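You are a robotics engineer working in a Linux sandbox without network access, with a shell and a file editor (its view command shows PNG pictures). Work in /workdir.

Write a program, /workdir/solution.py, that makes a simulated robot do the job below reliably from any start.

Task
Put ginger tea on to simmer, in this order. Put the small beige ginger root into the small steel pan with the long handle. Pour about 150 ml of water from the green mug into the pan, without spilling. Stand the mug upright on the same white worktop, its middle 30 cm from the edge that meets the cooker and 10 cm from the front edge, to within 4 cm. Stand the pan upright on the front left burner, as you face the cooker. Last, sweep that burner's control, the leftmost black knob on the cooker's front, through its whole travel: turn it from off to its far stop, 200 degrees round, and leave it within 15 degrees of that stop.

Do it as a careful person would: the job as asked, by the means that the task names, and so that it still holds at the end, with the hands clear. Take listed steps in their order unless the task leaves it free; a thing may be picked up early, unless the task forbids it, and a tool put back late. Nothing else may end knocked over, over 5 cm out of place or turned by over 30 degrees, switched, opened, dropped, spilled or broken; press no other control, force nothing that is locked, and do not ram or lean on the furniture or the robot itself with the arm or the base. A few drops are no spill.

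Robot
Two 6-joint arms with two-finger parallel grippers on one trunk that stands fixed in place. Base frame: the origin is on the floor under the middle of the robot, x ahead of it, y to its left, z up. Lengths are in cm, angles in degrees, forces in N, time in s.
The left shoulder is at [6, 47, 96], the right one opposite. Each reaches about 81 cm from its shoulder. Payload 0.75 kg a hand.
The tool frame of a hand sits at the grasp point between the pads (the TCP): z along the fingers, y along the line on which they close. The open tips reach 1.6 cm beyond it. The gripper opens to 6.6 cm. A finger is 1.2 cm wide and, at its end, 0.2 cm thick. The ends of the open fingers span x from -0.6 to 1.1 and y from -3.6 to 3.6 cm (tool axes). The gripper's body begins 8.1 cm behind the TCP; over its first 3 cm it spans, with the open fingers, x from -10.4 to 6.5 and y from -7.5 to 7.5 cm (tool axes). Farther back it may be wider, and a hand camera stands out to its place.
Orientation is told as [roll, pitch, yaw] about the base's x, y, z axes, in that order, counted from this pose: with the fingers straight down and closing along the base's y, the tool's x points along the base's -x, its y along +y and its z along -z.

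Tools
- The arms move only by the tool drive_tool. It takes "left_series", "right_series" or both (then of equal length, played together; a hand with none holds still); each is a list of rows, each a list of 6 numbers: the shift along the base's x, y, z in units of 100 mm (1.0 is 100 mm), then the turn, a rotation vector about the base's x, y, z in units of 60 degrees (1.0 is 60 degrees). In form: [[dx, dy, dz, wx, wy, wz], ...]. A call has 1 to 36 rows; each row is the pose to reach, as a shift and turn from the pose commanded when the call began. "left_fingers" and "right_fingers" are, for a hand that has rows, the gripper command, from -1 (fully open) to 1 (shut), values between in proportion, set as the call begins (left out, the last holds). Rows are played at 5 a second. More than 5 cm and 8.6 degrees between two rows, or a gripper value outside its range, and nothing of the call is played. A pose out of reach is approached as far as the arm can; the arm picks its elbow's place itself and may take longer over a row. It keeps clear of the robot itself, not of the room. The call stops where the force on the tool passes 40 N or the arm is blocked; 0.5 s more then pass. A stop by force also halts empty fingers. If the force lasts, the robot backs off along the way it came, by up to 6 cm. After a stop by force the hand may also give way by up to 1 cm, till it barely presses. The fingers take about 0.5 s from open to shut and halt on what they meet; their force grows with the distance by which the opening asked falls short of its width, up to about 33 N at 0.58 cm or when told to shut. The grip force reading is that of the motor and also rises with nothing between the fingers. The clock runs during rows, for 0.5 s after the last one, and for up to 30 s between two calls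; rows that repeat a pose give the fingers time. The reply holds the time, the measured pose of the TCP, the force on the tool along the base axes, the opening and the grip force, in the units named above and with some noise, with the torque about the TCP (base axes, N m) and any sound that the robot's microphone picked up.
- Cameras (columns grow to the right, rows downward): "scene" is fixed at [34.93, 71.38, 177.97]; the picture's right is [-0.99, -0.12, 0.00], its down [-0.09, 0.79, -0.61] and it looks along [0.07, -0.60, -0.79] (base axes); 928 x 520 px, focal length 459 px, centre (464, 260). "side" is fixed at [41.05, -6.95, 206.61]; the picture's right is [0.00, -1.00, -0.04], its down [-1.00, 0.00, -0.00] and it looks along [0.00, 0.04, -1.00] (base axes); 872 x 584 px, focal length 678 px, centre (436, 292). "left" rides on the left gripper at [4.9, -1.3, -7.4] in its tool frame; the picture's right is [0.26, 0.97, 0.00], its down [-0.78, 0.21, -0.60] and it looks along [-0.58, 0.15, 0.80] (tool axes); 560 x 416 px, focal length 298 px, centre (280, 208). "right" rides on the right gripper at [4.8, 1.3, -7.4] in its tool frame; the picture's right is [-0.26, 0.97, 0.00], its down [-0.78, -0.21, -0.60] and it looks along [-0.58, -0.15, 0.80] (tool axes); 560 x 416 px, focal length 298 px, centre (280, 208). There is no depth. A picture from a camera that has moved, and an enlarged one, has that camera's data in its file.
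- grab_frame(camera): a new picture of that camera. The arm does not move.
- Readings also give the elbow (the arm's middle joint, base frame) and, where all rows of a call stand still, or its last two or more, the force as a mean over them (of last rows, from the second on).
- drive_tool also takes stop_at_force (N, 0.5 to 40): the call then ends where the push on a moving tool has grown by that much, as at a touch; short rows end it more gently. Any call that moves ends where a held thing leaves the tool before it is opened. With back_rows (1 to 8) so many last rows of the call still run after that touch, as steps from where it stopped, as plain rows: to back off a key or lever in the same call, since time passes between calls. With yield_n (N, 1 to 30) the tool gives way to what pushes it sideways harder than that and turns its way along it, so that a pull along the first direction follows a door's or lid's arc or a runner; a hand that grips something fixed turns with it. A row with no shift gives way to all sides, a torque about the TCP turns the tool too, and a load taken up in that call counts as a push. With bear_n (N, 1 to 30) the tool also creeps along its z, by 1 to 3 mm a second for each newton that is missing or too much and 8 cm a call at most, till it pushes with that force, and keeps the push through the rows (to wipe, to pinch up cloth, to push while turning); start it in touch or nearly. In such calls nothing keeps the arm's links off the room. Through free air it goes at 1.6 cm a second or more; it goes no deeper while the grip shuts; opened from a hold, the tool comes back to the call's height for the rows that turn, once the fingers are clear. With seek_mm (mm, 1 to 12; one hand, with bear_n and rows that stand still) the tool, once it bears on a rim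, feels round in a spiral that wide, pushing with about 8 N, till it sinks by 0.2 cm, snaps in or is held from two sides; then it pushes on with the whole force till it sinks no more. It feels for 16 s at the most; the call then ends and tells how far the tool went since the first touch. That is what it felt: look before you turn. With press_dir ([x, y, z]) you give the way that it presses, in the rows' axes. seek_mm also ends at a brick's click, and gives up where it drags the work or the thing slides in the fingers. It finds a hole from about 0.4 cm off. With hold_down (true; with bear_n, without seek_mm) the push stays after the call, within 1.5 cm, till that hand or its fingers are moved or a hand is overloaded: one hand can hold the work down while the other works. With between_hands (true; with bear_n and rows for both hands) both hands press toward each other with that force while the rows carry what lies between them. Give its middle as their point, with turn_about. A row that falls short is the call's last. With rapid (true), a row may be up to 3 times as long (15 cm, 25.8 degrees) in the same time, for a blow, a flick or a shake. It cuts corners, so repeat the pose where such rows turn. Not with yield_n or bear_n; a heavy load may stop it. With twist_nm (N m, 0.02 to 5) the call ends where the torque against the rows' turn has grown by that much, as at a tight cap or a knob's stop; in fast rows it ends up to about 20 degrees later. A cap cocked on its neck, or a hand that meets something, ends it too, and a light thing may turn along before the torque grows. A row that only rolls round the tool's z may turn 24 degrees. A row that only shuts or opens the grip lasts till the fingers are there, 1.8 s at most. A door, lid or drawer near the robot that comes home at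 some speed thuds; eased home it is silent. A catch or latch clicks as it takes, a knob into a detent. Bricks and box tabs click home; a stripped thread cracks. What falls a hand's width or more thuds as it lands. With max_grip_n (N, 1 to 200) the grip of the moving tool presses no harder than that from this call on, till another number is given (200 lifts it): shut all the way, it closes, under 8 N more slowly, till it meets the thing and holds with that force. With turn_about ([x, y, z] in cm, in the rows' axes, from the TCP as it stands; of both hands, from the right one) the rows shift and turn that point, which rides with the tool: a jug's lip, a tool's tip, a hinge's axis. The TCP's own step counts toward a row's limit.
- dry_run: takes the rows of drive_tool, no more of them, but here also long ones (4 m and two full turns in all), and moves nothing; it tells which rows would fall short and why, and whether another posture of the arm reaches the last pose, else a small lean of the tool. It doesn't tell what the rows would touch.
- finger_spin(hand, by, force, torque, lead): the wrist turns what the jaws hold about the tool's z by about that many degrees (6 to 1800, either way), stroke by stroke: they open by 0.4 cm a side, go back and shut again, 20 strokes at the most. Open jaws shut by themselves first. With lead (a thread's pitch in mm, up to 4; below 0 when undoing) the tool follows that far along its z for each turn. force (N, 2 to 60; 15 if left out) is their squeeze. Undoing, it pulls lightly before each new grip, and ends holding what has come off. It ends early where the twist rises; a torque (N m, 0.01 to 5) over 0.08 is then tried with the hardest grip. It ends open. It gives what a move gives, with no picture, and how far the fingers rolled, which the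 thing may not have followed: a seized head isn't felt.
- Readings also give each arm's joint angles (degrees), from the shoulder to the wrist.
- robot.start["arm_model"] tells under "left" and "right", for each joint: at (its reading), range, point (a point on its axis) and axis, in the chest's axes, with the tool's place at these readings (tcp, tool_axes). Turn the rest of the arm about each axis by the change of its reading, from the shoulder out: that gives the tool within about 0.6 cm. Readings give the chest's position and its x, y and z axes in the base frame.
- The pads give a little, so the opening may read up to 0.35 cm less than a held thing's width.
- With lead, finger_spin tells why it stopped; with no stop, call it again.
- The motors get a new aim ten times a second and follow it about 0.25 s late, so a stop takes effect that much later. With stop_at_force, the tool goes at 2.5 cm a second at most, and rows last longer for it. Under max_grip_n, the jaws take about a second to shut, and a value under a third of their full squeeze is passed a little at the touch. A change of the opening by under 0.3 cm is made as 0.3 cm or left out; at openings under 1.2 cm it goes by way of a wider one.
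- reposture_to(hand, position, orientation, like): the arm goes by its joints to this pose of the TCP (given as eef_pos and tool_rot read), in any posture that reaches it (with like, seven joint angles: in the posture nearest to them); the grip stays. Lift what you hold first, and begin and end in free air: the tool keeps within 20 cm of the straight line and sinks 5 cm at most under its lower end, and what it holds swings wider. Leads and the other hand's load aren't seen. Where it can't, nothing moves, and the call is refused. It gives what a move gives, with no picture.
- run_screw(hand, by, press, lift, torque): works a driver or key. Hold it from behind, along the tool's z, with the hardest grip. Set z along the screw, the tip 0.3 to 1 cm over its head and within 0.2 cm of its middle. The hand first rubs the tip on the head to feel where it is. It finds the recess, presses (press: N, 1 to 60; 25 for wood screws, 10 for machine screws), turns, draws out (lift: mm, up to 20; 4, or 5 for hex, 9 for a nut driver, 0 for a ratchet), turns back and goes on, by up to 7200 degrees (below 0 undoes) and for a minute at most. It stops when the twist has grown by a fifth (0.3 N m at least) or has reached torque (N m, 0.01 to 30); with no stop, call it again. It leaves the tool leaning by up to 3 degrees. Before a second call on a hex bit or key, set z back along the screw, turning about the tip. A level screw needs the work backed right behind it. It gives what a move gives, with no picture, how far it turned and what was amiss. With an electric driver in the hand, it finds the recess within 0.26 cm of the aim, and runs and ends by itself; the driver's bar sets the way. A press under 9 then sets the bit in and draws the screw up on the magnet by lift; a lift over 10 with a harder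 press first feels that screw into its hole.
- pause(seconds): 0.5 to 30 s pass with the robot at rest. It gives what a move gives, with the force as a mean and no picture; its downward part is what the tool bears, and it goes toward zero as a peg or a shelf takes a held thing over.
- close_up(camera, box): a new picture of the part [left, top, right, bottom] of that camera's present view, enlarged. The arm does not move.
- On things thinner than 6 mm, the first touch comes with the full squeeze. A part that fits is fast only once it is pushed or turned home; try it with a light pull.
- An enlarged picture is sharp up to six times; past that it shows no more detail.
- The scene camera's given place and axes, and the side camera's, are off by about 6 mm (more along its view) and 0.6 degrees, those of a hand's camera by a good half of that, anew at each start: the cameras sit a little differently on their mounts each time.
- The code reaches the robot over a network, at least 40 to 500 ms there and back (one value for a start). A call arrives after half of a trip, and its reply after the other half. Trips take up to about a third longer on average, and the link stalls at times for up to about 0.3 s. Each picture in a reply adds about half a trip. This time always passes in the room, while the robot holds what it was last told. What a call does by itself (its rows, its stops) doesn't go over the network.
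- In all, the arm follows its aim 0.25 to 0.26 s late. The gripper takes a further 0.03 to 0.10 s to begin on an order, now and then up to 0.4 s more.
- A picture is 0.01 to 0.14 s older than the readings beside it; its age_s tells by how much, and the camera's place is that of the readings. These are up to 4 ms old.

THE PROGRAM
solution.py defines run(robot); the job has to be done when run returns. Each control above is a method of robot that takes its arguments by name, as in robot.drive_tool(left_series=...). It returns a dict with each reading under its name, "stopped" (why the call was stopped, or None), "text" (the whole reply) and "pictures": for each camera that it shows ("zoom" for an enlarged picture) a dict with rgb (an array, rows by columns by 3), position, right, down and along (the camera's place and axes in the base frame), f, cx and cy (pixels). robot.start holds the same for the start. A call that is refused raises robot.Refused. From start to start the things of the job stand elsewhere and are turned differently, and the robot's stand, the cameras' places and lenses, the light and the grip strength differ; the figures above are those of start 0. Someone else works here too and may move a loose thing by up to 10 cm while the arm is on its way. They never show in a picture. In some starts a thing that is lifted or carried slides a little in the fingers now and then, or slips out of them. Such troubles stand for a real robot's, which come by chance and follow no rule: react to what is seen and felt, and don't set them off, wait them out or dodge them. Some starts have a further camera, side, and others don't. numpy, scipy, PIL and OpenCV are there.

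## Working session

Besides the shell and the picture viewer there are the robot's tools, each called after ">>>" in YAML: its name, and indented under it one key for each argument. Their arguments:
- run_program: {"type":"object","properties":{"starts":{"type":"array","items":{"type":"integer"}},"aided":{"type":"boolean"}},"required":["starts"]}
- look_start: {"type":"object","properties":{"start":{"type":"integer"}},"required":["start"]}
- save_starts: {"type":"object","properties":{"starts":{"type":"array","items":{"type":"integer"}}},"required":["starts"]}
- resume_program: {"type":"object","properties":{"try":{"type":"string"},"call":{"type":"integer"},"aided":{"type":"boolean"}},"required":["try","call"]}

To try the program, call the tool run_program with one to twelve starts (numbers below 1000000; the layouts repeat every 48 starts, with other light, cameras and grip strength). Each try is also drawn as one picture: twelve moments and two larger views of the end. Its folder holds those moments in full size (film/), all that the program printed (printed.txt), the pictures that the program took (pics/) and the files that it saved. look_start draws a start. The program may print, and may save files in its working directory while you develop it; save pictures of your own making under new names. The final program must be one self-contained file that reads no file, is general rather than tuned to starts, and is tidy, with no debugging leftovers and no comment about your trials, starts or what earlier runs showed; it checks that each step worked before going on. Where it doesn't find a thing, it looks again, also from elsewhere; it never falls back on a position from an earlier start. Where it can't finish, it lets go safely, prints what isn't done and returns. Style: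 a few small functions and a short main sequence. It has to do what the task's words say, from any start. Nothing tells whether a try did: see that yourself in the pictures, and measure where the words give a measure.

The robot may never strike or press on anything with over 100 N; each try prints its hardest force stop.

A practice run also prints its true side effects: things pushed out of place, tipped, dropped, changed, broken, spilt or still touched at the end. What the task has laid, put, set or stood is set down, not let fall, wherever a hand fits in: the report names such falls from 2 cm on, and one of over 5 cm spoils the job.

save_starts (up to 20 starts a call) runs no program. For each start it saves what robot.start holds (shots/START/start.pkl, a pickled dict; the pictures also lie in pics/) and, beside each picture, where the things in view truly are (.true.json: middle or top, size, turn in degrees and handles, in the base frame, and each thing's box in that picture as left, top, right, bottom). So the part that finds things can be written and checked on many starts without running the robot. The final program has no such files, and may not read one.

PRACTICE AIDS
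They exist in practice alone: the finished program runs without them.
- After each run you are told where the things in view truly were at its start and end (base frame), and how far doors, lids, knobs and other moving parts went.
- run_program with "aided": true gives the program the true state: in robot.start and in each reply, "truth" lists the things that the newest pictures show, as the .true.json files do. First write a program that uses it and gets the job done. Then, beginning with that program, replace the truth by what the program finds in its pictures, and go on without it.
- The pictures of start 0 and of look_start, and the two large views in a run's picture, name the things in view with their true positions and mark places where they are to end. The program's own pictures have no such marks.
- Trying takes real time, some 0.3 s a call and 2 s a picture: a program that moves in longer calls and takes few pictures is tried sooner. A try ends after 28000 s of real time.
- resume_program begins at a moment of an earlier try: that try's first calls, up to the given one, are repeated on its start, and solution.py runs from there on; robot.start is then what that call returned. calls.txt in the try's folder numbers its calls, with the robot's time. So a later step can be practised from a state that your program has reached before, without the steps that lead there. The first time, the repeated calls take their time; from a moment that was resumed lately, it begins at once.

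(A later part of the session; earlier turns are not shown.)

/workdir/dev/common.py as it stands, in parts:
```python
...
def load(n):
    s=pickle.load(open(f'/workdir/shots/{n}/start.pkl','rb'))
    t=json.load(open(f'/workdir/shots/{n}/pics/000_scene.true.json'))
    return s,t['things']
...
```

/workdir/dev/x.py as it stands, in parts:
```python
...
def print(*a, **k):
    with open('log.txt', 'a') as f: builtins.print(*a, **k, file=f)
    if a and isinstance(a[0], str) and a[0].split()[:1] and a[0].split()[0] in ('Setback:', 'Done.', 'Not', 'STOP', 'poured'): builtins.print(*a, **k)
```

>>> run_program:
  starts: [0,6,23,2,3,1,27,17]
  aided: true

```text
start 0: the program crashed; ended at 91 s after 51 calls; force stops 1, the hardest at 40 N; side effects: mug is still touched; picture: runs/073_start0/film.png
truly, at the start (base frame, cm): ginger root middle [43.6, 0.8, 92.4], turned -80.0 degrees; milk pan middle [61.9, 1.9, 96.3], turned -125.0 degrees; mug middle [48.4, 12.9, 96.1], turned 150.0 degrees; left worktop top [54.0, 23.0, 91.4], turned -90.0 degrees; front left ring top [56.5, -26.5, 94.6], turned -90.0 degrees; front left knob middle [36.8, -22.9, 85.3], turned to 0.0 degrees (shut 0.0, open 200.0); back right knob middle [36.8, -60.0, 85.3], turned to 0.0 degrees (shut 0.0, open 200.0); back left knob middle [36.8, -34.0, 85.3], turned to 0.0 degrees (shut 0.0, open 200.0); front right knob middle [36.8, -71.1, 85.3], turned to 0.0 degrees (shut 0.0, open 200.0); burner cap middle [56.5, -67.5, 92.7], turned -90.0 degrees; burner cap middle [56.5, -26.5, 92.7], turned -90.0 degrees
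truly, at the end (base frame, cm): ginger root middle [43.6, 0.8, 92.4], turned -80.0 degrees; milk pan middle [61.9, 1.9, 96.3], turned -125.0 degrees; mug middle [55.4, 27.4, 99.9], turned 137.0 degrees; left worktop top [54.0, 23.0, 91.4], turned -90.0 degrees; front left ring top [56.5, -26.5, 94.6], turned -90.0 degrees; front left knob middle [36.8, -22.9, 85.3], turned to 0.0 degrees (shut 0.0, open 200.0); utensil drawer middle [62.4, 23.4, 77.4], slid to 0.0 (shut 0.0, open 40.0); pink gerbera middle [81.2, -1.4, 115.6], turned -90.0 degrees; orange middle [74.9, 29.8, 98.0], turned -54.0 degrees; apple middle [75.5, 15.2, 97.5], turned -104.0 degrees; orange middle [78.3, 22.4, 98.3], turned -51.0 degrees; pink gerbera middle [81.4, 3.8, 115.3], turned -90.0 degrees; wide hand towel middle [40.3, 17.4, 69.5], its own corners [[39.3, 27.5, 60.1], [39.5, 8.6, 59.5], [40.4, 8.1, 58.4], [40.9, 26.8, 58.3]], 8% lying open; orange middle [80.2, 35.9, 99.2], turned -110.0 degrees; cream gerbera middle [83.7, -4.9, 115.6], turned -90.0 degrees; tall glass vase middle [84.5, -0.2, 110.6], turned -90.0 degrees
truly, parts that move: front left knob turns from 0 (shut) to 200 (open) degrees: 0 at the start, 0 to 0 on the way, 0 at the end; back right knob turns from 0 (shut) to 200 (open) degrees: 0 at the start, 0 to 0 on the way, 0 at the end; back left knob turns from 0 (shut) to 200 (open) degrees: 0 at the start, 0 to 0 on the way, 0 at the end; front right knob turns from 0 (shut) to 200 (open) degrees: 0 at the start, 0 to 0 on the way, 0 at the end; utensil drawer slides from 0 (shut) to 400 (open) mm: 0 at the start, 0 to 0 on the way, 0 at the end
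slack mid dip 4 ('true', 9, 94.4) ('true', 3, 94.8) 0.51
scooped [ 1.9  3.4 -1.5] expected [ 2.4  4.5 -0.3] tilt 16 24 w 0.51
STOP stopped in row 6 (left hand): the force on the tool passed its limit at 40 
Setback the mug doesn't show in the hand
Traceback (most recent call last):
  File "solution.py", line 1440, in run
    try: add_water(K)
         ~~~~~~~~~^^^
  File "solution.py", line 1154, in add_water
    pour(kitchen, volume)
    ~~~~^^^^^^^^^^^^^^^^^
  File "solution.py", line 1109, in pour
    pan = watch_mug(kitchen, pan)
  File "solution.py", line 1428, in watch_mug
    return _watch(kitchen, pan)
  File "solution.py", line 1081, in watch_mug
    raise Setback("the mug doesn't show in the hand")
<run_path>.Setback: the mug doesn't show in the hand

During handling of the above exception, another exception occurred:

Traceback (most recent call last):
  File "solution.py", line 1441, in run
    except Setback as e: builtins.print('Setback', e); clear_hands(K)
                                                       ^^^^^^^^^^^
NameError: name 'clear_hands' is not defined

start 6: the program crashed; ended at 96 s after 68 calls; force stops 0; side effects: spilled 101 ml or g; something was spilt; picture: runs/073_start6/film.png
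truly, at the start (base frame, cm): ginger root middle [34.6, -10.2, 92.4], turned 92.0 degrees; milk pan middle [51.9, -8.2, 96.3], turned -125.0 degrees; mug middle [38.4, 2.9, 96.1], turned 150.0 degrees; left worktop top [44.0, 13.0, 91.4], turned -90.0 degrees; front left ring top [46.5, -36.5, 94.6], turned -90.0 degrees; front left knob middle [26.8, -32.9, 85.3], turned to 0.0 degrees (shut 0.0, open 200.0); burner cap middle [46.5, -36.5, 92.7], turned -90.0 degrees; pink gerbera middle [71.2, -11.4, 115.6], turned -90.0 degrees; back left knob middle [26.8, -44.0, 85.3], turned to 0.0 degrees (shut 0.0, open 200.0)
truly, at the end (base frame, cm): ginger root middle [34.6, -10.2, 92.4], turned 92.0 degrees; milk pan middle [51.9, -8.2, 96.3], turned -125.0 degrees; mug middle [39.3, 9.8, 96.1], turned 153.0 degrees; left worktop top [44.0, 13.0, 91.4], turned -90.0 degrees; front left ring top [46.5, -36.5, 94.6], turned -90.0 degrees; front left knob middle [26.8, -32.9, 85.3], turned to 0.0 degrees (shut 0.0, open 200.0); utensil drawer middle [52.4, 13.4, 77.4], slid to 0.0 (shut 0.0, open 40.0); pink gerbera middle [71.2, -11.4, 115.6], turned -90.0 degrees; orange middle [64.9, 19.8, 98.0], turned -54.0 degrees; apple middle [65.5, 5.2, 97.5], turned -105.0 degrees; pink gerbera middle [71.4, -6.3, 115.3], turned -90.0 degrees; wide hand towel middle [30.3, 7.4, 69.5], its own corners [[29.3, 17.5, 60.1], [29.4, -1.4, 59.5], [30.4, -1.9, 58.4], [30.9, 16.8, 58.3]], 8% lying open; orange middle [68.3, 12.4, 98.3], turned -51.0 degrees; cream gerbera middle [73.7, -14.9, 115.6], turned -90.0 degrees; orange middle [70.2, 25.8, 99.2], turned -110.0 degrees; orange middle [72.4, 19.5, 95.8], turned -103.0 degrees
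truly, parts that move: front left knob turns from 0 (shut) to 200 (open) degrees: 0 at the start, 0 to 0 on the way, 0 at the end; back left knob turns from 0 (shut) to 200 (open) degrees: 0 at the start, 0 to 0 on the way, 0 at the end; utensil drawer slides from 0 (shut) to 400 (open) mm: 0 at the start, 0 to 0 on the way, 0 at the end
slack mid dip 5 ('true', 9, 94.1) ('true', 29, 91.5) 0.65
scooped [3.5 1.1 0. ] expected [ 2.4  4.5 -0.3] tilt 19 24 w 0.62
Setback the mug can't be tilted
Traceback (most recent call last):
  File "solution.py", line 1440, in run
    try: add_water(K)
         ~~~~~~~~~^^^
  File "solution.py", line 1154, in add_water
    pour(kitchen, volume)
    ~~~~^^^^^^^^^^^^^^^^^
  File "solution.py", line 1113, in pour
    tip_mug(hand, pan, goal, 1.0)
    ~~~~~~~^^^^^^^^^^^^^^^^^^^^^^
  File "solution.py", line 1098, in tip_mug
    raise Setback("the mug can't be tilted")
<run_path>.Setback: the mug can't be tilted

During handling of the above exception, another exception occurred:

Traceback (most recent call last):
  File "solution.py", line 1441, in run
    except Setback as e: builtins.print('Setback', e); clear_hands(K)
                                                       ^^^^^^^^^^^
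NameError: name 'clear_hands' is not defined

start 23: the program crashed; ended at 108 s after 65 calls; force stops 0; side effects: none; picture: runs/073_start23/film.png
truly, at the start (base frame, cm): ginger root middle [33.2, 16.6, 92.4], turned -69.0 degrees; milk pan middle [51.9, 16.9, 96.3], turned -125.0 degrees; mug middle [38.4, 27.9, 96.1], turned 150.0 degrees; left worktop top [44.0, 38.0, 91.4], turned -90.0 degrees; front left ring top [46.5, -11.5, 94.6], turned -90.0 degrees; front left knob middle [26.8, -7.9, 85.3], turned to 0.0 degrees (shut 0.0, open 200.0); burner cap middle [46.5, -52.5, 92.7], turned -90.0 degrees; back right knob middle [26.8, -45.0, 85.3], turned to 0.0 degrees (shut 0.0, open 200.0); front right knob middle [26.8, -56.1, 85.3], turned to 0.0 degrees (shut 0.0, open 200.0); right hob grate middle [58.2, -49.6, 92.7], turned -90.0 degrees; back left knob middle [26.8, -19.0, 85.3], turned to 0.0 degrees (shut 0.0, open 200.0); pink gerbera middle [71.2, 13.6, 115.6], turned -90.0 degrees; apple middle [65.5, 30.2, 97.5], turned -104.0 degrees; pink gerbera middle [71.4, 18.8, 115.3], turned -90.0 degrees; orange middle [64.9, 44.8, 98.0], turned -54.0 degrees
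truly, at the end (base frame, cm): ginger root middle [33.2, 16.6, 92.4], turned -69.0 degrees; milk pan middle [51.9, 16.9, 96.3], turned -125.0 degrees; mug middle [39.1, 34.9, 96.1], turned 171.0 degrees; left worktop top [44.0, 38.0, 91.4], turned -90.0 degrees; front left ring top [46.5, -11.5, 94.6], turned -90.0 degrees; front left knob middle [26.8, -7.9, 85.3], turned to 0.0 degrees (shut 0.0, open 200.0); pink gerbera middle [71.2, 13.6, 115.6], turned -90.0 degrees; utensil drawer middle [52.4, 38.4, 77.4], slid to 0.0 (shut 0.0, open 40.0); orange middle [64.9, 44.8, 98.0], turned -54.0 degrees; burner cap middle [46.5, -11.5, 92.7], turned -90.0 degrees; wide hand towel middle [30.3, 32.4, 69.5], its own corners [[29.3, 42.5, 60.1], [29.5, 23.6, 59.5], [30.4, 23.1, 58.4], [30.9, 41.8, 58.3]], 8% lying open; apple middle [65.5, 30.2, 97.5], turned -104.0 degrees; tall glass vase middle [74.5, 14.8, 110.6], turned -90.0 degrees; cream gerbera middle [73.7, 10.1, 115.6], turned -90.0 degrees; orange middle [68.3, 37.4, 98.3], turned -51.0 degrees; pink gerbera middle [71.4, 18.8, 115.3], turned -90.0 degrees
truly, parts that move: front left knob turns from 0 (shut) to 200 (open) degrees: 0 at the start, 0 to 0 on the way, 0 at the end; back right knob turns from 0 (shut) to 200 (open) degrees: 0 at the start, 0 to 0 on the way, 0 at the end; front right knob turns from 0 (shut) to 200 (open) degrees: 0 at the start, 0 to 0 on the way, 0 at the end; back left knob turns from 0 (shut) to 200 (open) degrees: 0 at the start, 0 to 0 on the way, 0 at the end; utensil drawer slides from 0 (shut) to 400 (open) mm: 0 at the start, 0 to 0 on the way, 0 at the end
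slack top dip -11 ('true', 24, 99.2) ('true', 1, 101.3) 0.57
scooped [ 0.8  6.7 -2.6] expected [ 2.4  4.5 -0.3] tilt 1 24 w 0.57
Setback the mug can't be tilted
Traceback (most recent call last):
  File "solution.py", line 1440, in run
    try: add_water(K)
         ~~~~~~~~~^^^
  File "solution.py", line 1154, in add_water
    pour(kitchen, volume)
    ~~~~^^^^^^^^^^^^^^^^^
  File "solution.py", line 1113, in pour
    tip_mug(hand, pan, goal, 1.0)
    ~~~~~~~^^^^^^^^^^^^^^^^^^^^^^
  File "solution.py", line 1098, in tip_mug
    raise Setback("the mug can't be tilted")
<run_path>.Setback: the mug can't be tilted

During handling of the above exception, another exception occurred:

Traceback (most recent call last):
  File "solution.py", line 1441, in run
    except Setback as e: builtins.print('Setback', e); clear_hands(K)
                                                       ^^^^^^^^^^^
NameError: name 'clear_hands' is not defined

start 2: the program crashed; ended at 86 s after 68 calls; force stops 2, the hardest at 40 N; side effects: none; picture: runs/073_start2/film.png
truly, at the start (base frame, cm): ginger root middle [38.5, -6.6, 92.4], turned 97.0 degrees; milk pan middle [56.9, -3.2, 96.3], turned -125.0 degrees; mug middle [43.5, 7.9, 96.1], turned 150.0 degrees; left worktop top [49.0, 18.0, 91.4], turned -90.0 degrees; front left ring top [51.5, -31.5, 94.6], turned -90.0 degrees; front left knob middle [31.8, -27.9, 85.3], turned to 0.0 degrees (shut 0.0, open 200.0); burner cap middle [51.5, -31.5, 92.7], turned -90.0 degrees; back left knob middle [31.8, -39.0, 85.3], turned to 0.0 degrees (shut 0.0, open 200.0)
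truly, at the end (base frame, cm): ginger root middle [38.5, -6.6, 92.4], turned 97.0 degrees; milk pan middle [50.9, -0.9, 96.3], turned -126.0 degrees; mug middle [44.0, 15.4, 96.1], turned 144.0 degrees; left worktop top [49.0, 18.0, 91.4], turned -90.0 degrees; front left ring top [51.5, -31.5, 94.6], turned -90.0 degrees; front left knob middle [31.8, -27.9, 85.3], turned to 0.0 degrees (shut 0.0, open 200.0); pink gerbera middle [76.2, -6.4, 115.6], turned -90.0 degrees; utensil drawer middle [57.4, 18.4, 77.4], slid to 0.0 (shut 0.0, open 40.0); orange middle [69.9, 24.8, 98.0], turned -54.0 degrees; pink gerbera middle [76.4, -1.3, 115.3], turned -90.0 degrees; apple middle [70.5, 10.2, 97.5], turned -104.0 degrees; orange middle [73.3, 17.4, 98.3], turned -51.0 degrees; wide hand towel middle [35.3, 12.4, 69.5], its own corners [[34.3, 22.5, 60.1], [34.5, 3.5, 59.5], [35.4, 3.1, 58.4], [35.9, 21.8, 58.3]], 8% lying open; cream gerbera middle [78.7, -9.9, 115.6], turned -90.0 degrees; orange middle [75.2, 30.8, 99.2], turned -110.0 degrees; tall glass vase middle [79.5, -5.2, 110.6], turned -90.0 degrees
truly, parts that move: front left knob turns from 0 (shut) to 200 (open) degrees: 0 at the start, 0 to 0 on the way, 0 at the end; back left knob turns from 0 (shut) to 200 (open) degrees: 0 at the start, 0 to 0 on the way, 0 at the end; utensil drawer slides from 0 (shut) to 400 (open) mm: 0 at the start, 0 to 0 on the way, 0 at the end
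scooped [ 3.3  2.6 -0.6] expected [ 2.4  4.5 -0.3] tilt 23 24 w 0.55
slack w1 dip 3 ('true', 23, 102.6) ('true', 27, 101.9) 0.55
STOP stopped in row 3 (left hand): the force on the tool passed its limit at 40 
STOP stopped in row 6 (left hand): the force on the tool passed its limit at 40 
Setback the mug can't be tilted
Traceback (most recent call last):
  File "solution.py", line 1440, in run
    try: add_water(K)
         ~~~~~~~~~^^^
  File "solution.py", line 1154, in add_water
    pour(kitchen, volume)
    ~~~~^^^^^^^^^^^^^^^^^
  File "solution.py", line 1113, in pour
    tip_mug(hand, pan, goal, 1.0)
    ~~~~~~~^^^^^^^^^^^^^^^^^^^^^^
  File "solution.py", line 1098, in tip_mug
    raise Setback("the mug can't be tilted")
<run_path>.Setback: the mug can't be tilted

During handling of the above exception, another exception occurred:

Traceback (most recent call last):
  File "solution.py", line 1441, in run
    except Setback as e: builtins.print('Setback', e); clear_hands(K)
                                                       ^^^^^^^^^^^
NameError: name 'clear_hands' is not defined

start 3: the program crashed; ended at 80 s after 61 calls; force stops 0; side effects: none; picture: runs/073_start3/film.png
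truly, at the start (base frame, cm): ginger root middle [39.0, 11.7, 92.4], turned -78.0 degrees; milk pan middle [56.9, 16.9, 96.3], turned -125.0 degrees; mug middle [43.4, 27.9, 96.1], turned 150.0 degrees; left worktop top [49.0, 38.0, 91.4], turned -90.0 degrees; front left ring top [51.5, -11.5, 94.6], turned -90.0 degrees; front left knob middle [31.8, -7.9, 85.3], turned to 0.0 degrees (shut 0.0, open 200.0); back right knob middle [31.8, -45.0, 85.3], turned to 0.0 degrees (shut 0.0, open 200.0); front right knob middle [31.8, -56.1, 85.3], turned to 0.0 degrees (shut 0.0, open 200.0); burner cap middle [51.5, -52.5, 92.7], turned -90.0 degrees; right hob grate middle [63.2, -49.6, 92.7], turned -90.0 degrees; back left knob middle [31.8, -19.0, 85.3], turned to 0.0 degrees (shut 0.0, open 200.0); pink gerbera middle [76.2, 13.6, 115.6], turned -90.0 degrees
truly, at the end (base frame, cm): ginger root middle [39.0, 11.7, 92.4], turned -78.0 degrees; milk pan middle [56.9, 16.9, 96.3], turned -125.0 degrees; mug middle [44.3, 35.2, 96.1], turned 157.0 degrees; left worktop top [49.0, 38.0, 91.4], turned -90.0 degrees; front left ring top [51.5, -11.5, 94.6], turned -90.0 degrees; front left knob middle [31.8, -7.9, 85.3], turned to 0.0 degrees (shut 0.0, open 200.0); utensil drawer middle [57.4, 38.4, 77.4], slid to 0.0 (shut 0.0, open 40.0); orange middle [69.9, 44.8, 98.0], turned -54.0 degrees; pink gerbera middle [76.2, 13.6, 115.6], turned -90.0 degrees; burner cap middle [51.5, -11.5, 92.7], turned -90.0 degrees; apple middle [70.5, 30.2, 97.5], turned -104.0 degrees; orange middle [73.3, 37.4, 98.3], turned -51.0 degrees; wide hand towel middle [35.3, 32.4, 69.5], its own corners [[34.3, 42.5, 60.1], [34.5, 23.6, 59.5], [35.4, 23.1, 58.4], [35.9, 41.8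, 58.3]], 8% lying open; tall glass vase middle [79.5, 14.8, 110.6], turned -90.0 degrees; cream gerbera middle [78.7, 10.1, 115.6], turned -90.0 degrees; orange middle [75.2, 50.9, 99.2], turned -110.0 degrees
truly, parts that move: front left knob turns from 0 (shut) to 200 (open) degrees: 0 at the start, 0 to 0 on the way, 0 at the end; back right knob turns from 0 (shut) to 200 (open) degrees: 0 at the start, 0 to 0 on the way, 0 at the end; front right knob turns from 0 (shut) to 200 (open) degrees: 0 at the start, 0 to 0 on the way, 0 at the end; back left knob turns from 0 (shut) to 200 (open) degrees: 0 at the start, 0 to 0 on the way, 0 at the end; utensil drawer slides from 0 (shut) to 400 (open) mm: 0 at the start, 0 to 0 on the way, 0 at the end
scooped [ 2.2  4.3 -1.2] expected [ 2.4  4.5 -0.3] tilt 22 24 w 0.59
slack w2 dip -9 ('true', 38, 100.6) ('true', 34, 100.9) 0.51
Setback the mug can't be tilted
Traceback (most recent call last):
  File "solution.py", line 1440, in run
    try: add_water(K)
         ~~~~~~~~~^^^
  File "solution.py", line 1154, in add_water
    pour(kitchen, volume)
    ~~~~^^^^^^^^^^^^^^^^^
  File "solution.py", line 1113, in pour
    tip_mug(hand, pan, goal, 1.0)
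    ~~~~~~~^^^^^^^^^^^^^^^^^^^^^^
  File "solution.py", line 1098, in tip_mug
    raise Setback("the mug can't be tilted")
<run_path>.Setback: the mug can't be tilted

During handling of the above exception, another exception occurred:

Traceback (most recent call last):
  File "solution.py", line 1441, in run
    except Setback as e: builtins.print('Setback', e); clear_hands(K)
                                                       ^^^^^^^^^^^
NameError: name 'clear_hands' is not defined

start 1: the program ran to its end; ended at 137 s after 92 calls; force stops 0; side effects: none; picture: runs/073_start1/film.png
truly, at the start (base frame, cm): ginger root middle [33.5, -2.9, 92.4], turned 70.0 degrees; milk pan middle [51.9, 1.9, 96.3], turned -125.0 degrees; mug middle [38.4, 12.9, 96.1], turned 150.0 degrees; left worktop top [44.0, 23.0, 91.4], turned -90.0 degrees; front left ring top [46.5, -26.5, 94.6], turned -90.0 degrees; front left knob middle [26.8, -22.9, 85.3], turned to 0.0 degrees (shut 0.0, open 200.0); back right knob middle [26.8, -60.0, 85.3], turned to 0.0 degrees (shut 0.0, open 200.0); back left knob middle [26.8, -34.0, 85.3], turned to 0.0 degrees (shut 0.0, open 200.0); burner cap middle [46.5, -67.5, 92.7], turned -90.0 degrees; burner cap middle [46.5, -26.5, 92.7], turned -90.0 degrees; right hob grate middle [58.2, -64.6, 92.7], turned -90.0 degrees; front right knob middle [26.8, -71.1, 85.3], turned to 0.0 degrees (shut 0.0, open 200.0); left hob grate middle [58.2, -29.4, 92.7], turned -90.0 degrees; orange middle [64.9, 29.8, 98.0], turned -54.0 degrees; orange middle [70.2, 35.9, 99.2], turned -110.0 degrees
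truly, at the end (base frame, cm): ginger root middle [33.5, -2.9, 92.4], turned 70.0 degrees; milk pan middle [51.9, 1.9, 96.3], turned -125.0 degrees; mug middle [40.4, 23.0, 96.1], turned 143.0 degrees; left worktop top [44.0, 23.0, 91.4], turned -90.0 degrees; front left ring top [46.5, -26.5, 94.6], turned -90.0 degrees; front left knob middle [26.8, -22.9, 85.3], turned to 0.0 degrees (shut 0.0, open 200.0); back right knob middle [26.8, -60.0, 85.3], turned to 0.0 degrees (shut 0.0, open 200.0); back left knob middle [26.8, -34.0, 85.3], turned to 0.0 degrees (shut 0.0, open 200.0); burner cap middle [46.5, -67.5, 92.7], turned -90.0 degrees; burner cap middle [46.5, -26.5, 92.7], turned -90.0 degrees; front right knob middle [26.8, -71.1, 85.3], turned to 0.0 degrees (shut 0.0, open 200.0); right hob grate middle [58.2, -64.6, 92.7], turned -90.0 degrees; left hob grate middle [58.2, -29.4, 92.7], turned -90.0 degrees; orange middle [64.9, 29.8, 98.0], turned -54.0 degrees
truly, parts that move: front left knob turns from 0 (shut) to 200 (open) degrees: 0 at the start, 0 to 0 on the way, 0 at the end; back right knob turns from 0 (shut) to 200 (open) degrees: 0 at the start, 0 to 0 on the way, 0 at the end; back left knob turns from 0 (shut) to 200 (open) degrees: 0 at the start, 0 to 0 on the way, 0 at the end; front right knob turns from 0 (shut) to 200 (open) degrees: 0 at the start, 0 to 0 on the way, 0 at the end; utensil drawer slides from 0 (shut) to 400 (open) mm: 0 at the start, 0 to 0 on the way, 0 at the end
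scooped [ 0.6  6.1 -3.1] expected [ 2.4  4.5 -0.3] tilt 22 25 w 0.55
slack w4 dip -17 ('true', 54, 98.0) ('true', 54, 97.9) 0.53
poured 164.52128027768063
mug off [-0.6  2. ] 143.0 0

start 27: the program crashed; ended at 124 s after 93 calls; force stops 0; side effects: mug tipped; spilled 36 ml or g; something was spilt; picture: runs/073_start27/film.png
truly, at the start (base frame, cm): ginger root middle [38.2, 4.4, 92.4], turned -72.0 degrees; milk pan middle [56.9, 6.9, 96.3], turned -125.0 degrees; mug middle [43.4, 17.9, 96.1], turned 150.0 degrees; left worktop top [49.0, 28.0, 91.4], turned -90.0 degrees; front left ring top [51.5, -21.5, 94.6], turned -90.0 degrees; front left knob middle [31.8, -17.9, 85.3], turned to 0.0 degrees (shut 0.0, open 200.0); back right knob middle [31.8, -55.0, 85.3], turned to 0.0 degrees (shut 0.0, open 200.0); burner cap middle [51.5, -62.5, 92.7], turned -90.0 degrees; back left knob middle [31.8, -29.0, 85.3], turned to 0.0 degrees (shut 0.0, open 200.0); front right knob middle [31.8, -66.1, 85.3], turned to 0.0 degrees (shut 0.0, open 200.0); burner cap middle [51.5, -21.5, 92.7], turned -90.0 degrees; right hob grate middle [63.2, -59.6, 92.7], turned -90.0 degrees; left hob grate middle [63.2, -24.4, 92.7], turned -90.0 degrees
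truly, at the end (base frame, cm): ginger root middle [38.2, 4.4, 92.4], turned -72.0 degrees; milk pan middle [56.9, 6.9, 96.3], turned -125.0 degrees; mug middle [39.0, 26.4, 94.4], turned 111.0 degrees; left worktop top [49.0, 28.0, 91.4], turned -90.0 degrees; front left ring top [51.5, -21.5, 94.6], turned -90.0 degrees; front left knob middle [31.8, -17.9, 85.3], turned to 0.0 degrees (shut 0.0, open 200.0); back right knob middle [31.8, -55.0, 85.3], turned to 0.0 degrees (shut 0.0, open 200.0); back left knob middle [31.8, -29.0, 85.3], turned to 0.0 degrees (shut 0.0, open 200.0); front right knob middle [31.8, -66.1, 85.3], turned to 0.0 degrees (shut 0.0, open 200.0); burner cap middle [51.5, -62.5, 92.7], turned -90.0 degrees; orange middle [69.9, 34.8, 98.0], turned -54.0 degrees; apple middle [70.5, 20.2, 97.5], turned -104.0 degrees; orange middle [73.3, 27.4, 98.3], turned -51.0 degrees; burner cap middle [51.5, -21.5, 92.7], turned -90.0 degrees; orange middle [75.2, 40.9, 99.2], turned -110.0 degrees; right hob grate middle [63.2, -59.6, 92.7], turned -90.0 degrees
truly, parts that move: front left knob turns from 0 (shut) to 200 (open) degrees: 0 at the start, 0 to 0 on the way, 0 at the end; back right knob turns from 0 (shut) to 200 (open) degrees: 0 at the start, 0 to 0 on the way, 0 at the end; back left knob turns from 0 (shut) to 200 (open) degrees: 0 at the start, 0 to 0 on the way, 0 at the end; front right knob turns from 0 (shut) to 200 (open) degrees: 0 at the start, 0 to 0 on the way, 0 at the end; utensil drawer slides from 0 (shut) to 400 (open) mm: 0 at the start, 0 to 0 on the way, 0 at the end
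scooped [ 2.2  3.4 -1.5] expected [ 2.4  4.5 -0.3] tilt 24 24 w 0.5
slack stand dip 3 ('true', 25, 101.1) ('true', 26, 101.3) 0.42
Setback the mug wasn't found
Traceback (most recent call last):
  File "solution.py", line 1440, in run
    try: add_water(K)
         ~~~~~~~~~^^^
  File "solution.py", line 1140, in add_water
    volume = measure_water(kitchen)
  File "solution.py", line 1008, in measure_water
    mug, view = kitchen.look_down(hand, MUG, 2.5 * X + 7 * Z, distance, 86)
                ~~~~~~~~~~~~~~~~~^^^^^^^^^^^^^^^^^^^^^^^^^^^^^^^^^^^^^^^^^^
  File "solution.py", line 879, in look_down
    return self.inspect(hand, thing, go_and_look)
           ~~~~~~~~~~~~^^^^^^^^^^^^^^^^^^^^^^^^^^
  File "solution.py", line 866, in inspect
    self.locate(PAN if thing is BOWL else thing)
    ~~~~~~~~~~~^^^^^^^^^^^^^^^^^^^^^^^^^^^^^^^^^
  File "solution.py", line 854, in locate
    raise Setback(f"the {things[0].name} wasn't found")
<run_path>.Setback: the mug wasn't found

During handling of the above exception, another exception occurred:

Traceback (most recent call last):
  File "solution.py", line 1441, in run
    except Setback as e: builtins.print('Setback', e); clear_hands(K)
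                                                       ^^^^^^^^^^^
NameError: name 'clear_hands' is not defined

start 17: the program ran to its end; ended at 110 s after 89 calls; force stops 0; side effects: none; picture: runs/073_start17/film.png
truly, at the start (base frame, cm): ginger root middle [39.3, 8.2, 92.4], turned 78.0 degrees; milk pan middle [56.9, 11.9, 96.3], turned -125.0 degrees; mug middle [43.4, 22.9, 96.1], turned 150.0 degrees; left worktop top [49.0, 33.0, 91.4], turned -90.0 degrees; front left ring top [51.5, -16.5, 94.6], turned -90.0 degrees; front left knob middle [31.8, -12.9, 85.3], turned to 0.0 degrees (shut 0.0, open 200.0); back right knob middle [31.8, -50.0, 85.3], turned to 0.0 degrees (shut 0.0, open 200.0); burner cap middle [51.5, -57.5, 92.7], turned -90.0 degrees; front right knob middle [31.8, -61.1, 85.3], turned to 0.0 degrees (shut 0.0, open 200.0); back left knob middle [31.8, -24.0, 85.3], turned to 0.0 degrees (shut 0.0, open 200.0); right hob grate middle [63.2, -54.6, 92.7], turned -90.0 degrees; burner cap middle [51.5, -16.5, 92.7], turned -90.0 degrees
truly, at the end (base frame, cm): ginger root middle [39.3, 8.2, 92.4], turned 78.0 degrees; milk pan middle [56.9, 11.9, 96.3], turned -125.0 degrees; mug middle [45.4, 30.5, 96.1], turned 156.0 degrees; left worktop top [49.0, 33.0, 91.4], turned -90.0 degrees; front left ring top [51.5, -16.5, 94.6], turned -90.0 degrees; front left knob middle [31.8, -12.9, 85.3], turned to 0.0 degrees (shut 0.0, open 200.0); back right knob middle [31.8, -50.0, 85.3], turned to 0.0 degrees (shut 0.0, open 200.0); front right knob middle [31.8, -61.1, 85.3], turned to 0.0 degrees (shut 0.0, open 200.0); burner cap middle [51.5, -57.5, 92.7], turned -90.0 degrees; back left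 knob middle [31.8, -24.0, 85.3], turned to 0.0 degrees (shut 0.0, open 200.0); right hob grate middle [63.2, -54.6, 92.7], turned -90.0 degrees
truly, parts that move: front left knob turns from 0 (shut) to 200 (open) degrees: 0 at the start, 0 to 0 on the way, 0 at the end; back right knob turns from 0 (shut) to 200 (open) degrees: 0 at the start, 0 to 0 on the way, 0 at the end; front right knob turns from 0 (shut) to 200 (open) degrees: 0 at the start, 0 to 0 on the way, 0 at the end; back left knob turns from 0 (shut) to 200 (open) degrees: 0 at the start, 0 to 0 on the way, 0 at the end; utensil drawer slides from 0 (shut) to 400 (open) mm: 0 at the start, 0 to 0 on the way, 0 at the end
scooped [ 1.1  5.3 -2.4] expected [ 2.4  4.5 -0.3] tilt 20 24 w 0.46
poured 174.14240777929942
mug off [-0.6 -0.5] 156.0 0
```

```bash
cd /workdir/runs && for s in 3 23 2 6; do echo "== $s"; grep -v "^inspect\|^water" 073_start$s/log.txt | cut -c1-260; done
```

```text
== 3
near [ 45.25  26.49  92.13 149.83  -0.02   0.01] 0.6 [-0.05  1.47 -1.63]
near [ 45.4   26.76  92.13 149.91  -0.11   0.03] 0.48 [-1.25  1.14 -2.06]
 t 43.2 l [ 54.39  14.8  111.76] [  72.   -83.6 -128.2] F [-16.   8.  -6.] w 0.59 30.2 q [  23.   13.    0.   99.  117.   38. -131.] 
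handle 0.2 0.63 watch 0.54 tilt 19.0 slid [ 2.  3. -3.] pan [-0.  -1.2  0.5] ('true', 20, 103.4) err [-0.5  0.1 -0.3] edge [-1.2 -2.  11.9]
handle 0.2 0.64 watch 0.65 tilt 34.5 slid [11. 28. -5.] pan [-0.5  0.3  0.4] ('true', 34, 100.9) err [-0.1  0.1 -0.4] edge [ 0.8 -3.2  9.5]
handle 0.2 0.65 watch 0.67 tilt 36.4 slid [11. 28. -4.] pan [0.4 0.3 0.3] ('true', 37, 98.3) err [-0.1  0.1 -0.4] edge [ 0.2 -3.6  7.4]
SHORT [  29.   30.    0.  100.  175.   76. -157.]
SHORT [  29.   31.    0.  100.  176.   76. -156.]
SHORT [  29.   31.    0.  100.  176.   76. -156.]
over [-0.41  0.18  1.64] [18.6  3.6 -2.8]
further [-0.37 -0.01  0.73] [3.5 0.3 0.8]
 t 70.7 l [38.85 34.01 99.17] [  45.3  -61.3 -163.8] F [4. 0. 1.] w 0.51 29.9 q [  -6.   20.    0.  103.   56.  102. -154.] 
[-0.9  -3.31  2.28] ('true', 37, 92.4)
rolled [-0.11 -0.25  0.3 ] ('true', 0, 91.4)
== 23
near [ 38.78  25.68  90.56 149.75   0.05  -0.12] 0.56 [-5.03 -1.8   1.04]
near [ 38.6   25.89  90.48 149.78   0.04  -0.17] 0.67 [-3.99 -1.84  0.72]
 t 56.5 l [ 47.44  15.21 112.65] [ 29.4 -84.1 -90.3] F [-14.   7.  -7.] w 0.6 33.4 q [  24.    2.    0.  110.  110.   39. -122.] 
handle 0.1 0.66 watch 0.46 tilt 22.5 slid [ 8. 23. -2.] pan [-0.4 -2.2 -1.7] ('true', 23, 104.9) err [-0.2 -0.3 -0.1] edge [-0.3 -2.2 14.1]
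handle 0.2 0.67 watch 0.7 tilt 35.8 slid [ 8. 23. -1.] pan [-0.1 -1.8  1.2] ('true', 36, 99.7) err [-0.3  0.1 -0.3] edge [-0.9 -1.6  8.7]
handle 0.2 0.67 watch 0.69 tilt 35.7 slid [ 8. 24. -1.] pan [-0.1  0.  -0.1] ('true', 36, 98.5) err [-0.3  0.  -0.2] edge [ 0.3 -3.3  7.5]
handle 0.2 0.71 watch 0.76 tilt 51.7 slid [ 8. 24.  1.] pan [ 0.1 -0.   0.5] ('true', 53, 97.9) err [-0.2  0.1 -0.3] edge [ 0.6 -4.   7.2]
SHORT [  33.   22.    0.  114.  174.   79. -133.]
over [-0.06 -0.06  1.51] [13.2  1.3 -8.5]
further [-0.11 -0.09  0.62] [0.9 0.2 2.2]
 t 98.2 l [31.81 33.91 96.69] [  36.   -59.7 -155.4] F [1. 0. 2.] w 0.57 33.1 q [  -6.   10.    0.  121.   52.   95. -158.] 
[-1.23 -2.54  1.14] ('true', 32, 91.9)
rolled [-0.11 -0.25  0.04] ('true', 0, 91.4)
== 2
near [ 46.26   6.71  93.03 149.51  -0.05  -0.02] 0.57 [1.24 3.55 3.25]
near [ 46.36   6.95  93.1  149.59  -0.13  -0.01] 0.56 [1.73 3.65 3.45]
 t 42.4 l [ 51.59  -2.84 112.29] [-132.   -88.1   64.1] F [-11.  12.  -4.] w 0.55 26.1 q [  40.   30.    0.   74.  116.   32. -118.] 
handle 0.2 0.71 watch 0.49 tilt 26.6 slid [ 7. 17. -8.] pan [ 1.3 -0.2  0.3] ('true', 27, 101.9) err [ 0.  -0.  -0.2] edge [-0.6 -5.5 10.7]
handle 0.2 0.72 watch 0.58 tilt 33.6 slid [ 8. 19. -9.] pan [0.8 0.7 0.3] ('true', 34, 99.7) err [-0.  -0.1 -0.1] edge [-0.  -4.2  8.9]
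handle 0.2 0.71 watch 0.54 tilt 33.8 slid [ 8. 19. -9.] pan [ 0.   0.1 -0. ] ('true', 35, 98.5) err [ 0.1 -0.1 -0. ] edge [ 0.7 -3.6  7.8]
handle 0.2 0.72 watch 0.72 tilt 50.1 slid [ 8. 19. -9.] pan [-0.1 -0.2  0.2] ('true', 51, 98.0) err [-0.   0.  -0.2] edge [ 1.1 -3.5  7.5]
SHORT [  41.   44.    0.   70.  176.   55. -144.]
SHORT [  40.   44.    0.   71.  176.   55. -142.]
SHORT [  40.   44.    0.   71.  175.   55. -142.]
STOP stopped in row 3 (left hand): the force on the tool passed its limit at 40 
STOP stopped in row 6 (left hand): the force on the tool passed its limit at 40 
folded 50.8 50.7 [ 57.59   1.78 107.08] [-2.4  0.9  0.8]
over [-0.05  0.02  1.34] [14.5 -3.4 -9.9]
further [-0.23  0.04  0.86] [10.5 -2.7 -3. ]
 t 77.2 l [ 40.46  14.36 100.8 ] [  45.8  -67.5 -160.3] F [10. -3. -3.] w 0.46 25.8 q [  20.   25.    0.   94.   75.   85. -135.] 
[-0.23 -2.88  2.9 ] ('true', 27, 92.8)
rolled [-0.12 -0.19  1.58] ('true', 8, 91.2)
== 6
near [ 41.55   2.19  92.99 150.97  -0.07  -0.03] 0.69 [3.38 3.53 2.49]
near [ 41.83   2.47  92.97 151.03  -0.15  -0.02] 0.62 [3.45 3.05 2.72]
 t 50.7 l [ 45.92  -6.72 110.42] [-128.5  -88.4   56.6] F [-14.  17.  -5.] w 0.65 17.7 q [  46.   29.    0.   79.  124.   32. -126.] 
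handle 0.2 0.7 watch 0.4 tilt 34.3 slid [13. 36. -2.] pan [2.3 1.3 2.8] ('true', 39, 98.9) err [ 0.8 -0.   0.1] edge [-0.3 -7.6  9. ]
SHORT [  49.   42.    0.   75.  175.   57. -160.]
SHORT [  49.   42.    0.   74.  175.   59. -159.]
SHORT [  49.   42.    0.   74.  175.   59. -159.]
SHORT [  49.   43.    0.   73.  175.   60. -159.]
SHORT [  48.   43.    0.   72.  175.   61. -158.]
handle 0.2 0.72 watch 0.58 tilt 35.8 slid [ 15.  38. -11.] pan [ 0.8  1.1 -0.8] ('true', 35, 100.0) err [ 0.4 -0.2  0.2] edge [ 1.3 -5.2  9.5]
SHORT [  48.   44.    0.   72.  176.   62. -159.]
SHORT [  48.   45.    0.   71.  175.   63. -160.]
SHORT [  47.   46.    0.   70.  175.   64. -160.]
SHORT [  47.   46.    0.   70.  175.   65. -161.]
SHORT [  47.   47.    0.   70.  175.   65. -161.]
handle 0.2 0.71 watch 0.57 tilt 32.9 slid [ 15.  38. -11.] pan [0.  0.2 0. ] ('true', 33, 99.4) err [ 0.5 -0.2  0.2] edge [ 1.4 -3.5  8.9]
SHORT [  47.   47.    0.   69.  175.   66. -161.]
SHORT [  47.   47.    0.   69.  175.   66. -162.]
SHORT [  47.   48.    0.   69.  175.   66. -162.]
over [-0.05  0.1   1.38] [  3.6  -0.4 -12.3]
further [ 0.01 -0.02  1.4 ] [ 3.7 -0.9  0.3]
 t 85.5 l [ 36.31   8.31 101.02] [  49.1  -65.7 -161.8] F [ 4. -1.  0.] w 0.65 17.4 q [  29.   21.    0.   99.   81.   74. -137.] 
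[-0.75 -4.6   2.65] ('true', 41, 90.6)
rolled [-0.08 -0.14  1.01] ('true', 0, 91.4)
```

```bash
cd /workdir/runs && for s in 27 0 1 17; do echo "== $s"; grep -v "^inspect\|^water" 073_start$s/log.txt | cut -c1-200; done; tail -32 073_start27/calls.txt | cut -c1-150; ls 073_start27 073_start27/film
```

```text
== 27
near [ 45.78  16.9   92.42 149.79  -0.05   0.04] 0.64 [1.45 1.79 0.36]
near [ 45.79  16.99  92.33 149.86  -0.13   0.03] 0.61 [1.85 1.67 0.27]
 t 41.3 l [ 51.57   6.71 114.01] [  83.1  -86.1 -144.4] F [-16.  12.  -7.] w 0.5 31.9 q [  32.   16.    0.   92.  118.   33. -126.] 
handle 0.2 0.56 watch 0.49 tilt 19.8 slid [ 0. -1. -2.] pan [ 2.4 -2.1 -0.9] ('true', 19, 105.8) err [-0.6  0.  -0.8] edge [-4.3 -3.4 13.9]
handle 0.2 0.57 watch 0.63 tilt 34.8 slid [ 0. -0. -1.] pan [-0.1  0.1  0.1] ('true', 35, 100.5) err [-0.5 -0.  -0.5] edge [ 0.2 -3.5  9.3]
handle 0.2 0.57 watch 0.63 tilt 37.2 slid [ 0.  0. -2.] pan [-0.1 -0.   0.1] ('true', 37, 99.3) err [-0.4  0.1 -0.6] edge [ 0.8 -3.5  8.2]
handle 0.2 0.56 watch 0.69 tilt 51.0 slid [ 1.  1. -0.] pan [0.  0.1 0.5] ('true', 53, 98.1) err [-0.4  0.2 -0.6] edge [ 0.8 -3.9  7.2]
handle 0.2 0.58 watch 0.49 tilt 60.8 slid [0. 3. 3.] pan [-0.1  0.1  0.8] ('true', 67, 98.1) err [-0.4  0.5 -0.9] edge [ 1.1 -3.9  6.8]
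 t 64.0 l [ 59.15  10.19 111.59] [-119.1  -36.7   59.3] F [-1. -1.  1.] w 0.5 31.9 q [  29.   32.    0.   87.  157.   56. -109.] 
handle 0.2 0.57 watch 0.48 tilt 72.4 slid [0. 2. 1.] pan [-0.1 -0.2  0.1] ('true', 76, 98.4) err [-0.5  0.6 -0.9] edge [ 1.1 -5.2  7.1]
aimed 69.9
handle 0.2 0.56 watch 0.51 tilt 23.3 slid [ 0.  0. -0.] pan [ 0.1  0.  -1.7] ('true', 25, 101.1) err [-0.5 -0.1 -0.6] edge [ 0.2 -3.4  9.5]
over [-0.02 -0.02  1.32] [  6.6   0.3 -11. ]
further [-0.09 -0.04  0.94] [ 5.7  0.2 -1.1]
 t 90.8 l [40.32 27.   98.58] [  47.1  -63.2 -161.7] F [ 6.  0. -1.] w 0.42 32.0 q [   3.   22.    0.  103.   65.   94. -149.] 
[-0.28 -0.69  1.62] ('true', 29, 92.1)
rolled [-0.05 -0.23  1.21] ('true', 49, 90.6)
locate [('mug', array([ 42.85,  28.86,  91.4 , -76.75]), 0.17)]
locate [('mug', array([  45.85,   26.93,   91.4 , -138.45]), 0.1)]
locate [('mug', array([48.29,  7.34, 91.4 , -6.91]), 0.07)]
locate [('mug', array([  41.19,   25.03,   91.4 , -149.03]), 0.13)]
== 0
near [ 50.86  12.48  92.24 149.26  -0.11   0.03] 0.54 [ 2.15  1.57 -0.7 ]
near [ 50.77  12.42  92.08 149.32  -0.17   0.02] 0.59 [ 3.11  1.62 -0.1 ]
 t 56.5 l [ 56.91   0.62 113.92] [  89.4  -85.3 -151.5] F [-19.  15.  -7.] w 0.51 32.6 q [  35.   32.    0.   67.  106.   28. -112.] 
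handle 0.1 0.65 STOP stopped in row 6 (left hand): the force on the tool passed its limit at 40 
folded 51.6 49.5 [ 52.87   6.35 110.85] [ 1.9 -1.   2.3]
over [ 0.06 -0.06  1.09] [ 15.3  -2.5 -11.9]
further [-0.16  0.04  0.69] [15.7 -0.9 -7. ]
 t 81.5 l [46.1  22.92 98.22] [  46.9  -65.5 -160.6] F [16. -1. -7.] w 0.51 32.9 q [   8.   32.    0.   86.   69.   93. -140.] 
[-0.11 -0.66  1.74] ('true', 16, 92.4)
rolled [-0.09 -0.05  1.55] ('true', 24, 91.1)
== 1
near [ 38.99  11.74  90.36 149.5    0.02   0.03] 0.62 [-3.  -1.  -2.6]
near [ 38.94  11.68  90.45 149.57  -0.02  -0.03] 0.57 [-2.8  -0.86 -2.65]
 t 49.9 l [ 47.39   1.18 112.49] [  61.4  -83.2 -133.4] F [-12.  13.  -6.] w 0.55 24.5 q [  37.   19.    0.   88.  108.   36. -120.] 
handle 0.2 0.71 watch 0.48 tilt 17.3 slid [ 1.  3. -1.] pan [-1.4 -1.8 -1.2] ('true', 18, 105.4) err [-0.1 -0.3 -0.4] edge [-1.2 -0.8 14.1]
handle 0.2 0.72 watch 0.64 tilt 37.6 slid [ 1.  1. -1.] pan [-0.6 -0.7  0.4] ('true', 37, 100.4) err [ 0.1 -0.1 -0.2] edge [ 0.  -2.5  9.5]
handle 0.2 0.71 watch 0.58 tilt 35.8 slid [1. 2. 0.] pan [-0.1  0.2 -0. ] ('true', 37, 98.4) err [ 0.1 -0.1 -0.2] edge [ 0.4 -3.2  7.5]
handle 0.2 0.72 watch 0.67 tilt 52.9 slid [1. 2. 1.] pan [-0.3 -0.4  0.5] ('true', 54, 97.8) err [ 0.2  0.1 -0.2] edge [ 0.7 -4.   7.2]
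handle 0.2 0.71 watch 0.61 tilt 62.5 slid [0. 3. 3.] pan [-0.1 -0.1  0.5] ('true', 66, 97.9) err [ 0.2  0.3 -0.4] edge [ 0.8 -4.2  7.3]
 t 80.2 l [ 50.81   3.61 110.4 ] [-124.1  -40.5   50.2] F [ 1. -2.  1.] w 0.52 24.6 q [  36.   32.    0.   92.  153.   64. -111.] 
handle 0.2 0.7 watch 0.49 tilt 73.2 slid [0. 1. 1.] pan [-0.1 -0.   0. ] ('true', 74, 97.9) err [ 0.2  0.1 -0.2] edge [ 0.9 -5.4  7.6]
aimed 70.2
handle 0.2 0.67 watch 0.52 tilt 21.3 slid [ 1.  3. -0.] pan [ 0.8  1.1 -1.5] ('true', 22, 101.1) err [ 0.  -0.3 -0.4] edge [ 0.5 -4.3  9.8]
over [-0.08  0.18  0.94] [ 1.7  0.5 -3.5]
further [0.06 0.02 0.29] [1.5 1.6 2.1]
 t 102.9 l [34.23 21.72 96.24] [  42.2  -60.5 -161.8] F [2. 2. 2.] w 0.52 23.5 q [  13.   17.    0.  114.   66.   85. -152.] 
[-0.33 -0.96  1.58] ('true', 10, 92.8)
rolled [-0.17 -0.18  0.33] ('true', 6, 91.2)
poured 164.52128027768063
== 17
near [ 44.83  21.55  90.7  149.53  -0.03   0.03] 0.55 [-1.96 -1.31 -1.16]
near [ 44.83  21.59  90.72 149.63  -0.11   0.  ] 0.53 [-2.41 -1.55 -1.58]
 t 39.5 l [ 53.37  10.16 113.83] [  48.8  -82.8 -110.4] F [-15.   9.  -8.] w 0.43 29.6 q [  27.   15.    0.   90.  104.   35. -116.] 
handle 0.1 0.59 watch 0.6 tilt 20.7 slid [ 4.  9. -6.] pan [-0.3 -1.5 -2.5] ('true', 22, 106.3) err [-0.3 -0.3 -0.3] edge [-0.8 -2.  14.9]
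handle 0.1 0.59 watch 0.64 tilt 37.7 slid [ 4.  8. -6.] pan [-0.3 -0.8  0.7] ('true', 39, 99.9) err [-0.2  0.  -0.3] edge [-0.2 -2.7  9.1]
handle 0.1 0.6 watch 0.65 tilt 37.5 slid [ 4.  8. -6.] pan [-0.1  0.  -0.1] ('true', 39, 98.6) err [-0.1 -0.  -0.3] edge [ 0.6 -3.5  7.7]
handle 0.1 0.6 watch 0.65 tilt 52.1 slid [ 4.  8. -4.] pan [-0.2 -0.2  0.6] ('true', 55, 98.3) err [-0.   0.2 -0.4] edge [ 1.1 -3.8  7.6]
handle 0.1 0.61 watch 0.46 tilt 65.5 slid [ 3.  8. -3.] pan [-0.4 -0.4  0.6] ('true', 69, 98.2) err [-0.   0.7 -0.7] edge [ 0.9 -4.2  7.2]
 t 60.2 l [ 56.94  13.27 110.81] [-126.1  -41.9   69. ] F [ 0. -0.  2.] w 0.41 28.9 q [  28.   28.    0.   98.  161.   64. -121.] 
handle 0.1 0.62 watch 0.45 tilt 71.2 slid [ 3.  8. -3.] pan [-0.1 -0.2  0.2] ('true', 74, 98.3) err [-0.   0.8 -0.7] edge [ 0.8 -4.8  7.3]
aimed 70.9
handle 0.1 0.6 watch 0.61 tilt 23.4 slid [ 4.  8. -6.] pan [ 0.6  1.  -1.6] ('true', 25, 101.1) err [-0.1 -0.1 -0.4] edge [ 0.3 -4.7  9.8]
over [0.06 0.03 1.31] [16.   1.3 -8.1]
further [-0.1  -0.08  0.59] [ 7.2  2.5 -0.2]
 t 80.3 l [40.02 30.21 97.75] [  41.6  -59.7 -160.1] F [ 7.  2. -0.] w 0.41 28.8 q [  -0.   22.    0.  102.   58.   96. -151.] 
[-0.05 -1.84  2.39] ('true', 18, 92.8)
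rolled [-0.07 -0.19  0.74] ('true', 2, 91.4)
poured 174.14240777929942
62 78.7 s drive_tool
63 79.9 s drive_tool
64 81.2 s drive_tool
65 86.4 s drive_tool
66 87.7 s drive_tool
67 88.9 s drive_tool
68 90.8 s drive_tool
69 90.9 s close_up
70 93.3 s drive_tool
71 93.4 s close_up
72 95.6 s drive_tool
73 97.6 s drive_tool
74 99.1 s drive_tool
75 100.7 s drive_tool
76 103.4 s reposture_to
77 104.4 s drive_tool
78 104.6 s grab_frame
79 108.2 s reposture_to
80 109.2 s drive_tool
81 110.9 s reposture_to
82 112.0 s drive_tool
83 112.1 s grab_frame
84 112.3 s close_up
85 115.5 s reposture_to
86 116.5 s drive_tool
87 116.7 s grab_frame
88 119.0 s reposture_to
89 120.1 s drive_tool
90 120.2 s grab_frame
91 123.0 s reposture_to
92 124.1 s drive_tool
93 124.2 s grab_frame
073_start27:
calls.txt
film
film.png
log.txt
p003.pkl
p004.pkl
p007.pkl
p008.pkl
p011.pkl
p012.pkl
p015.pkl
p019.pkl
p022.pkl
p027.pkl
p030.pkl
p031.pkl
p032.pkl
p034.pkl
p035.pkl
p036.pkl
p038.pkl
p039.pkl
p040.pkl
p042.pkl
p043.pkl
p044.pkl
p046.pkl
p047.pkl
p048.pkl
p051.pkl
p052.pkl
p053.pkl
p055.pkl
p056.pkl
p057.pkl
p058.pkl
p061.pkl
p069.pkl
p071.pkl
p078.pkl
p083.pkl
p084.pkl
p087.pkl
p090.pkl
p093.pkl
pics
printed.txt
solution.py

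073_start27/film:
00_0s.png
01_12s.png
02_22s.png
03_37s.png
04_47s.png
05_57s.png
06_69s.png
07_80s.png
08_93s.png
09_104s.png
10_112s.png
11_124s.png
```

```bash
cd /workdir/dev && cat t6.py | head -30; cat j.py; python3 - <<'EOF'
import pickle,numpy as np,cv2,glob
from PIL import Image
ims=[]
for run,ns in (('073_start27',(61,69,71)),('073_start0',None),('073_start17',None)):
    fs=sorted(glob.glob(f'/workdir/runs/{run}/p*.pkl'))
    if ns is None:
        sc=[f for f in fs if pickle.load(open(f,'rb'))['cam']=='zoom' and pickle.load(open(f,'rb'))['pic']['position'][2]>150]
        print(run,[f[-7:-4] for f in sc])
EOF
```

```text
from pv import *
import sys, re
ims=[]; run=None
for a in sys.argv[1:]:
    if not re.fullmatch(r'\d+(-\d+)?',a): run=a; continue
    lo,hi=int(a.split('-')[0]),int(a.split('-')[-1])
    for n in range(lo,hi+1):
        try: d=pk(run,n)
        except FileNotFoundError: continue
        im=(255*(np.asarray(d['pic']['rgb'])/255)**.7).astype(np.uint8)
        im=im[::-1,::-1].copy() if im.shape[:2]==(416,560) else cv2.resize(im,None,fx=416/im.shape[0],fy=416/im.shape[0],interpolation=cv2.INTER_AREA)
        if im.shape[1]>560: k=(im.shape[1]-560)//2; im=im[:,k:k+560].copy()
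        cv2.putText(im,run[4:]+' %d'%n,(4,16),0,.6,(255,255,0),2); ims.append(im)
paste(ims,'/workdir/dev/a.png',1700)
import sys,cv2,numpy as np
from PIL import Image
ims=[]
for f in sys.argv[1:]:
    im=np.asarray(Image.open(f).convert('RGB')); im=(255*(im/255)**.7).astype(np.uint8)
    im=im[::-1,::-1].copy() if im.shape[:2]==(416,560) else cv2.resize(im,None,fx=416/im.shape[0],fy=416/im.shape[0],interpolation=cv2.INTER_AREA)
    if im.shape[1]>560: k=(im.shape[1]-560)//2; im=im[:,k:k+560].copy()
    im=np.pad(im,((0,0),(0,560-im.shape[1]),(0,0)))
    cv2.putText(im,f[5:8]+' '+f.split('/')[-1],(4,16),0,.6,(255,255,0),2); ims.append(im)
while len(ims)%3: ims.append(np.zeros_like(ims[0]))
Image.fromarray(np.vstack([np.hstack(ims[i:i+3]) for i in range(0,len(ims),3)])).save('/workdir/dev/a.png')
073_start0 ['028', '031', '033', '046', '048']
073_start17 ['028', '033', '037', '042', '046', '050', '055', '059', '066', '068', '089']
```

```bash
cd /workdir/dev && python3 t6.py 073_start27 69 71 073_start0 46 48 073_start17 66 68
```

```text
(no output)
```

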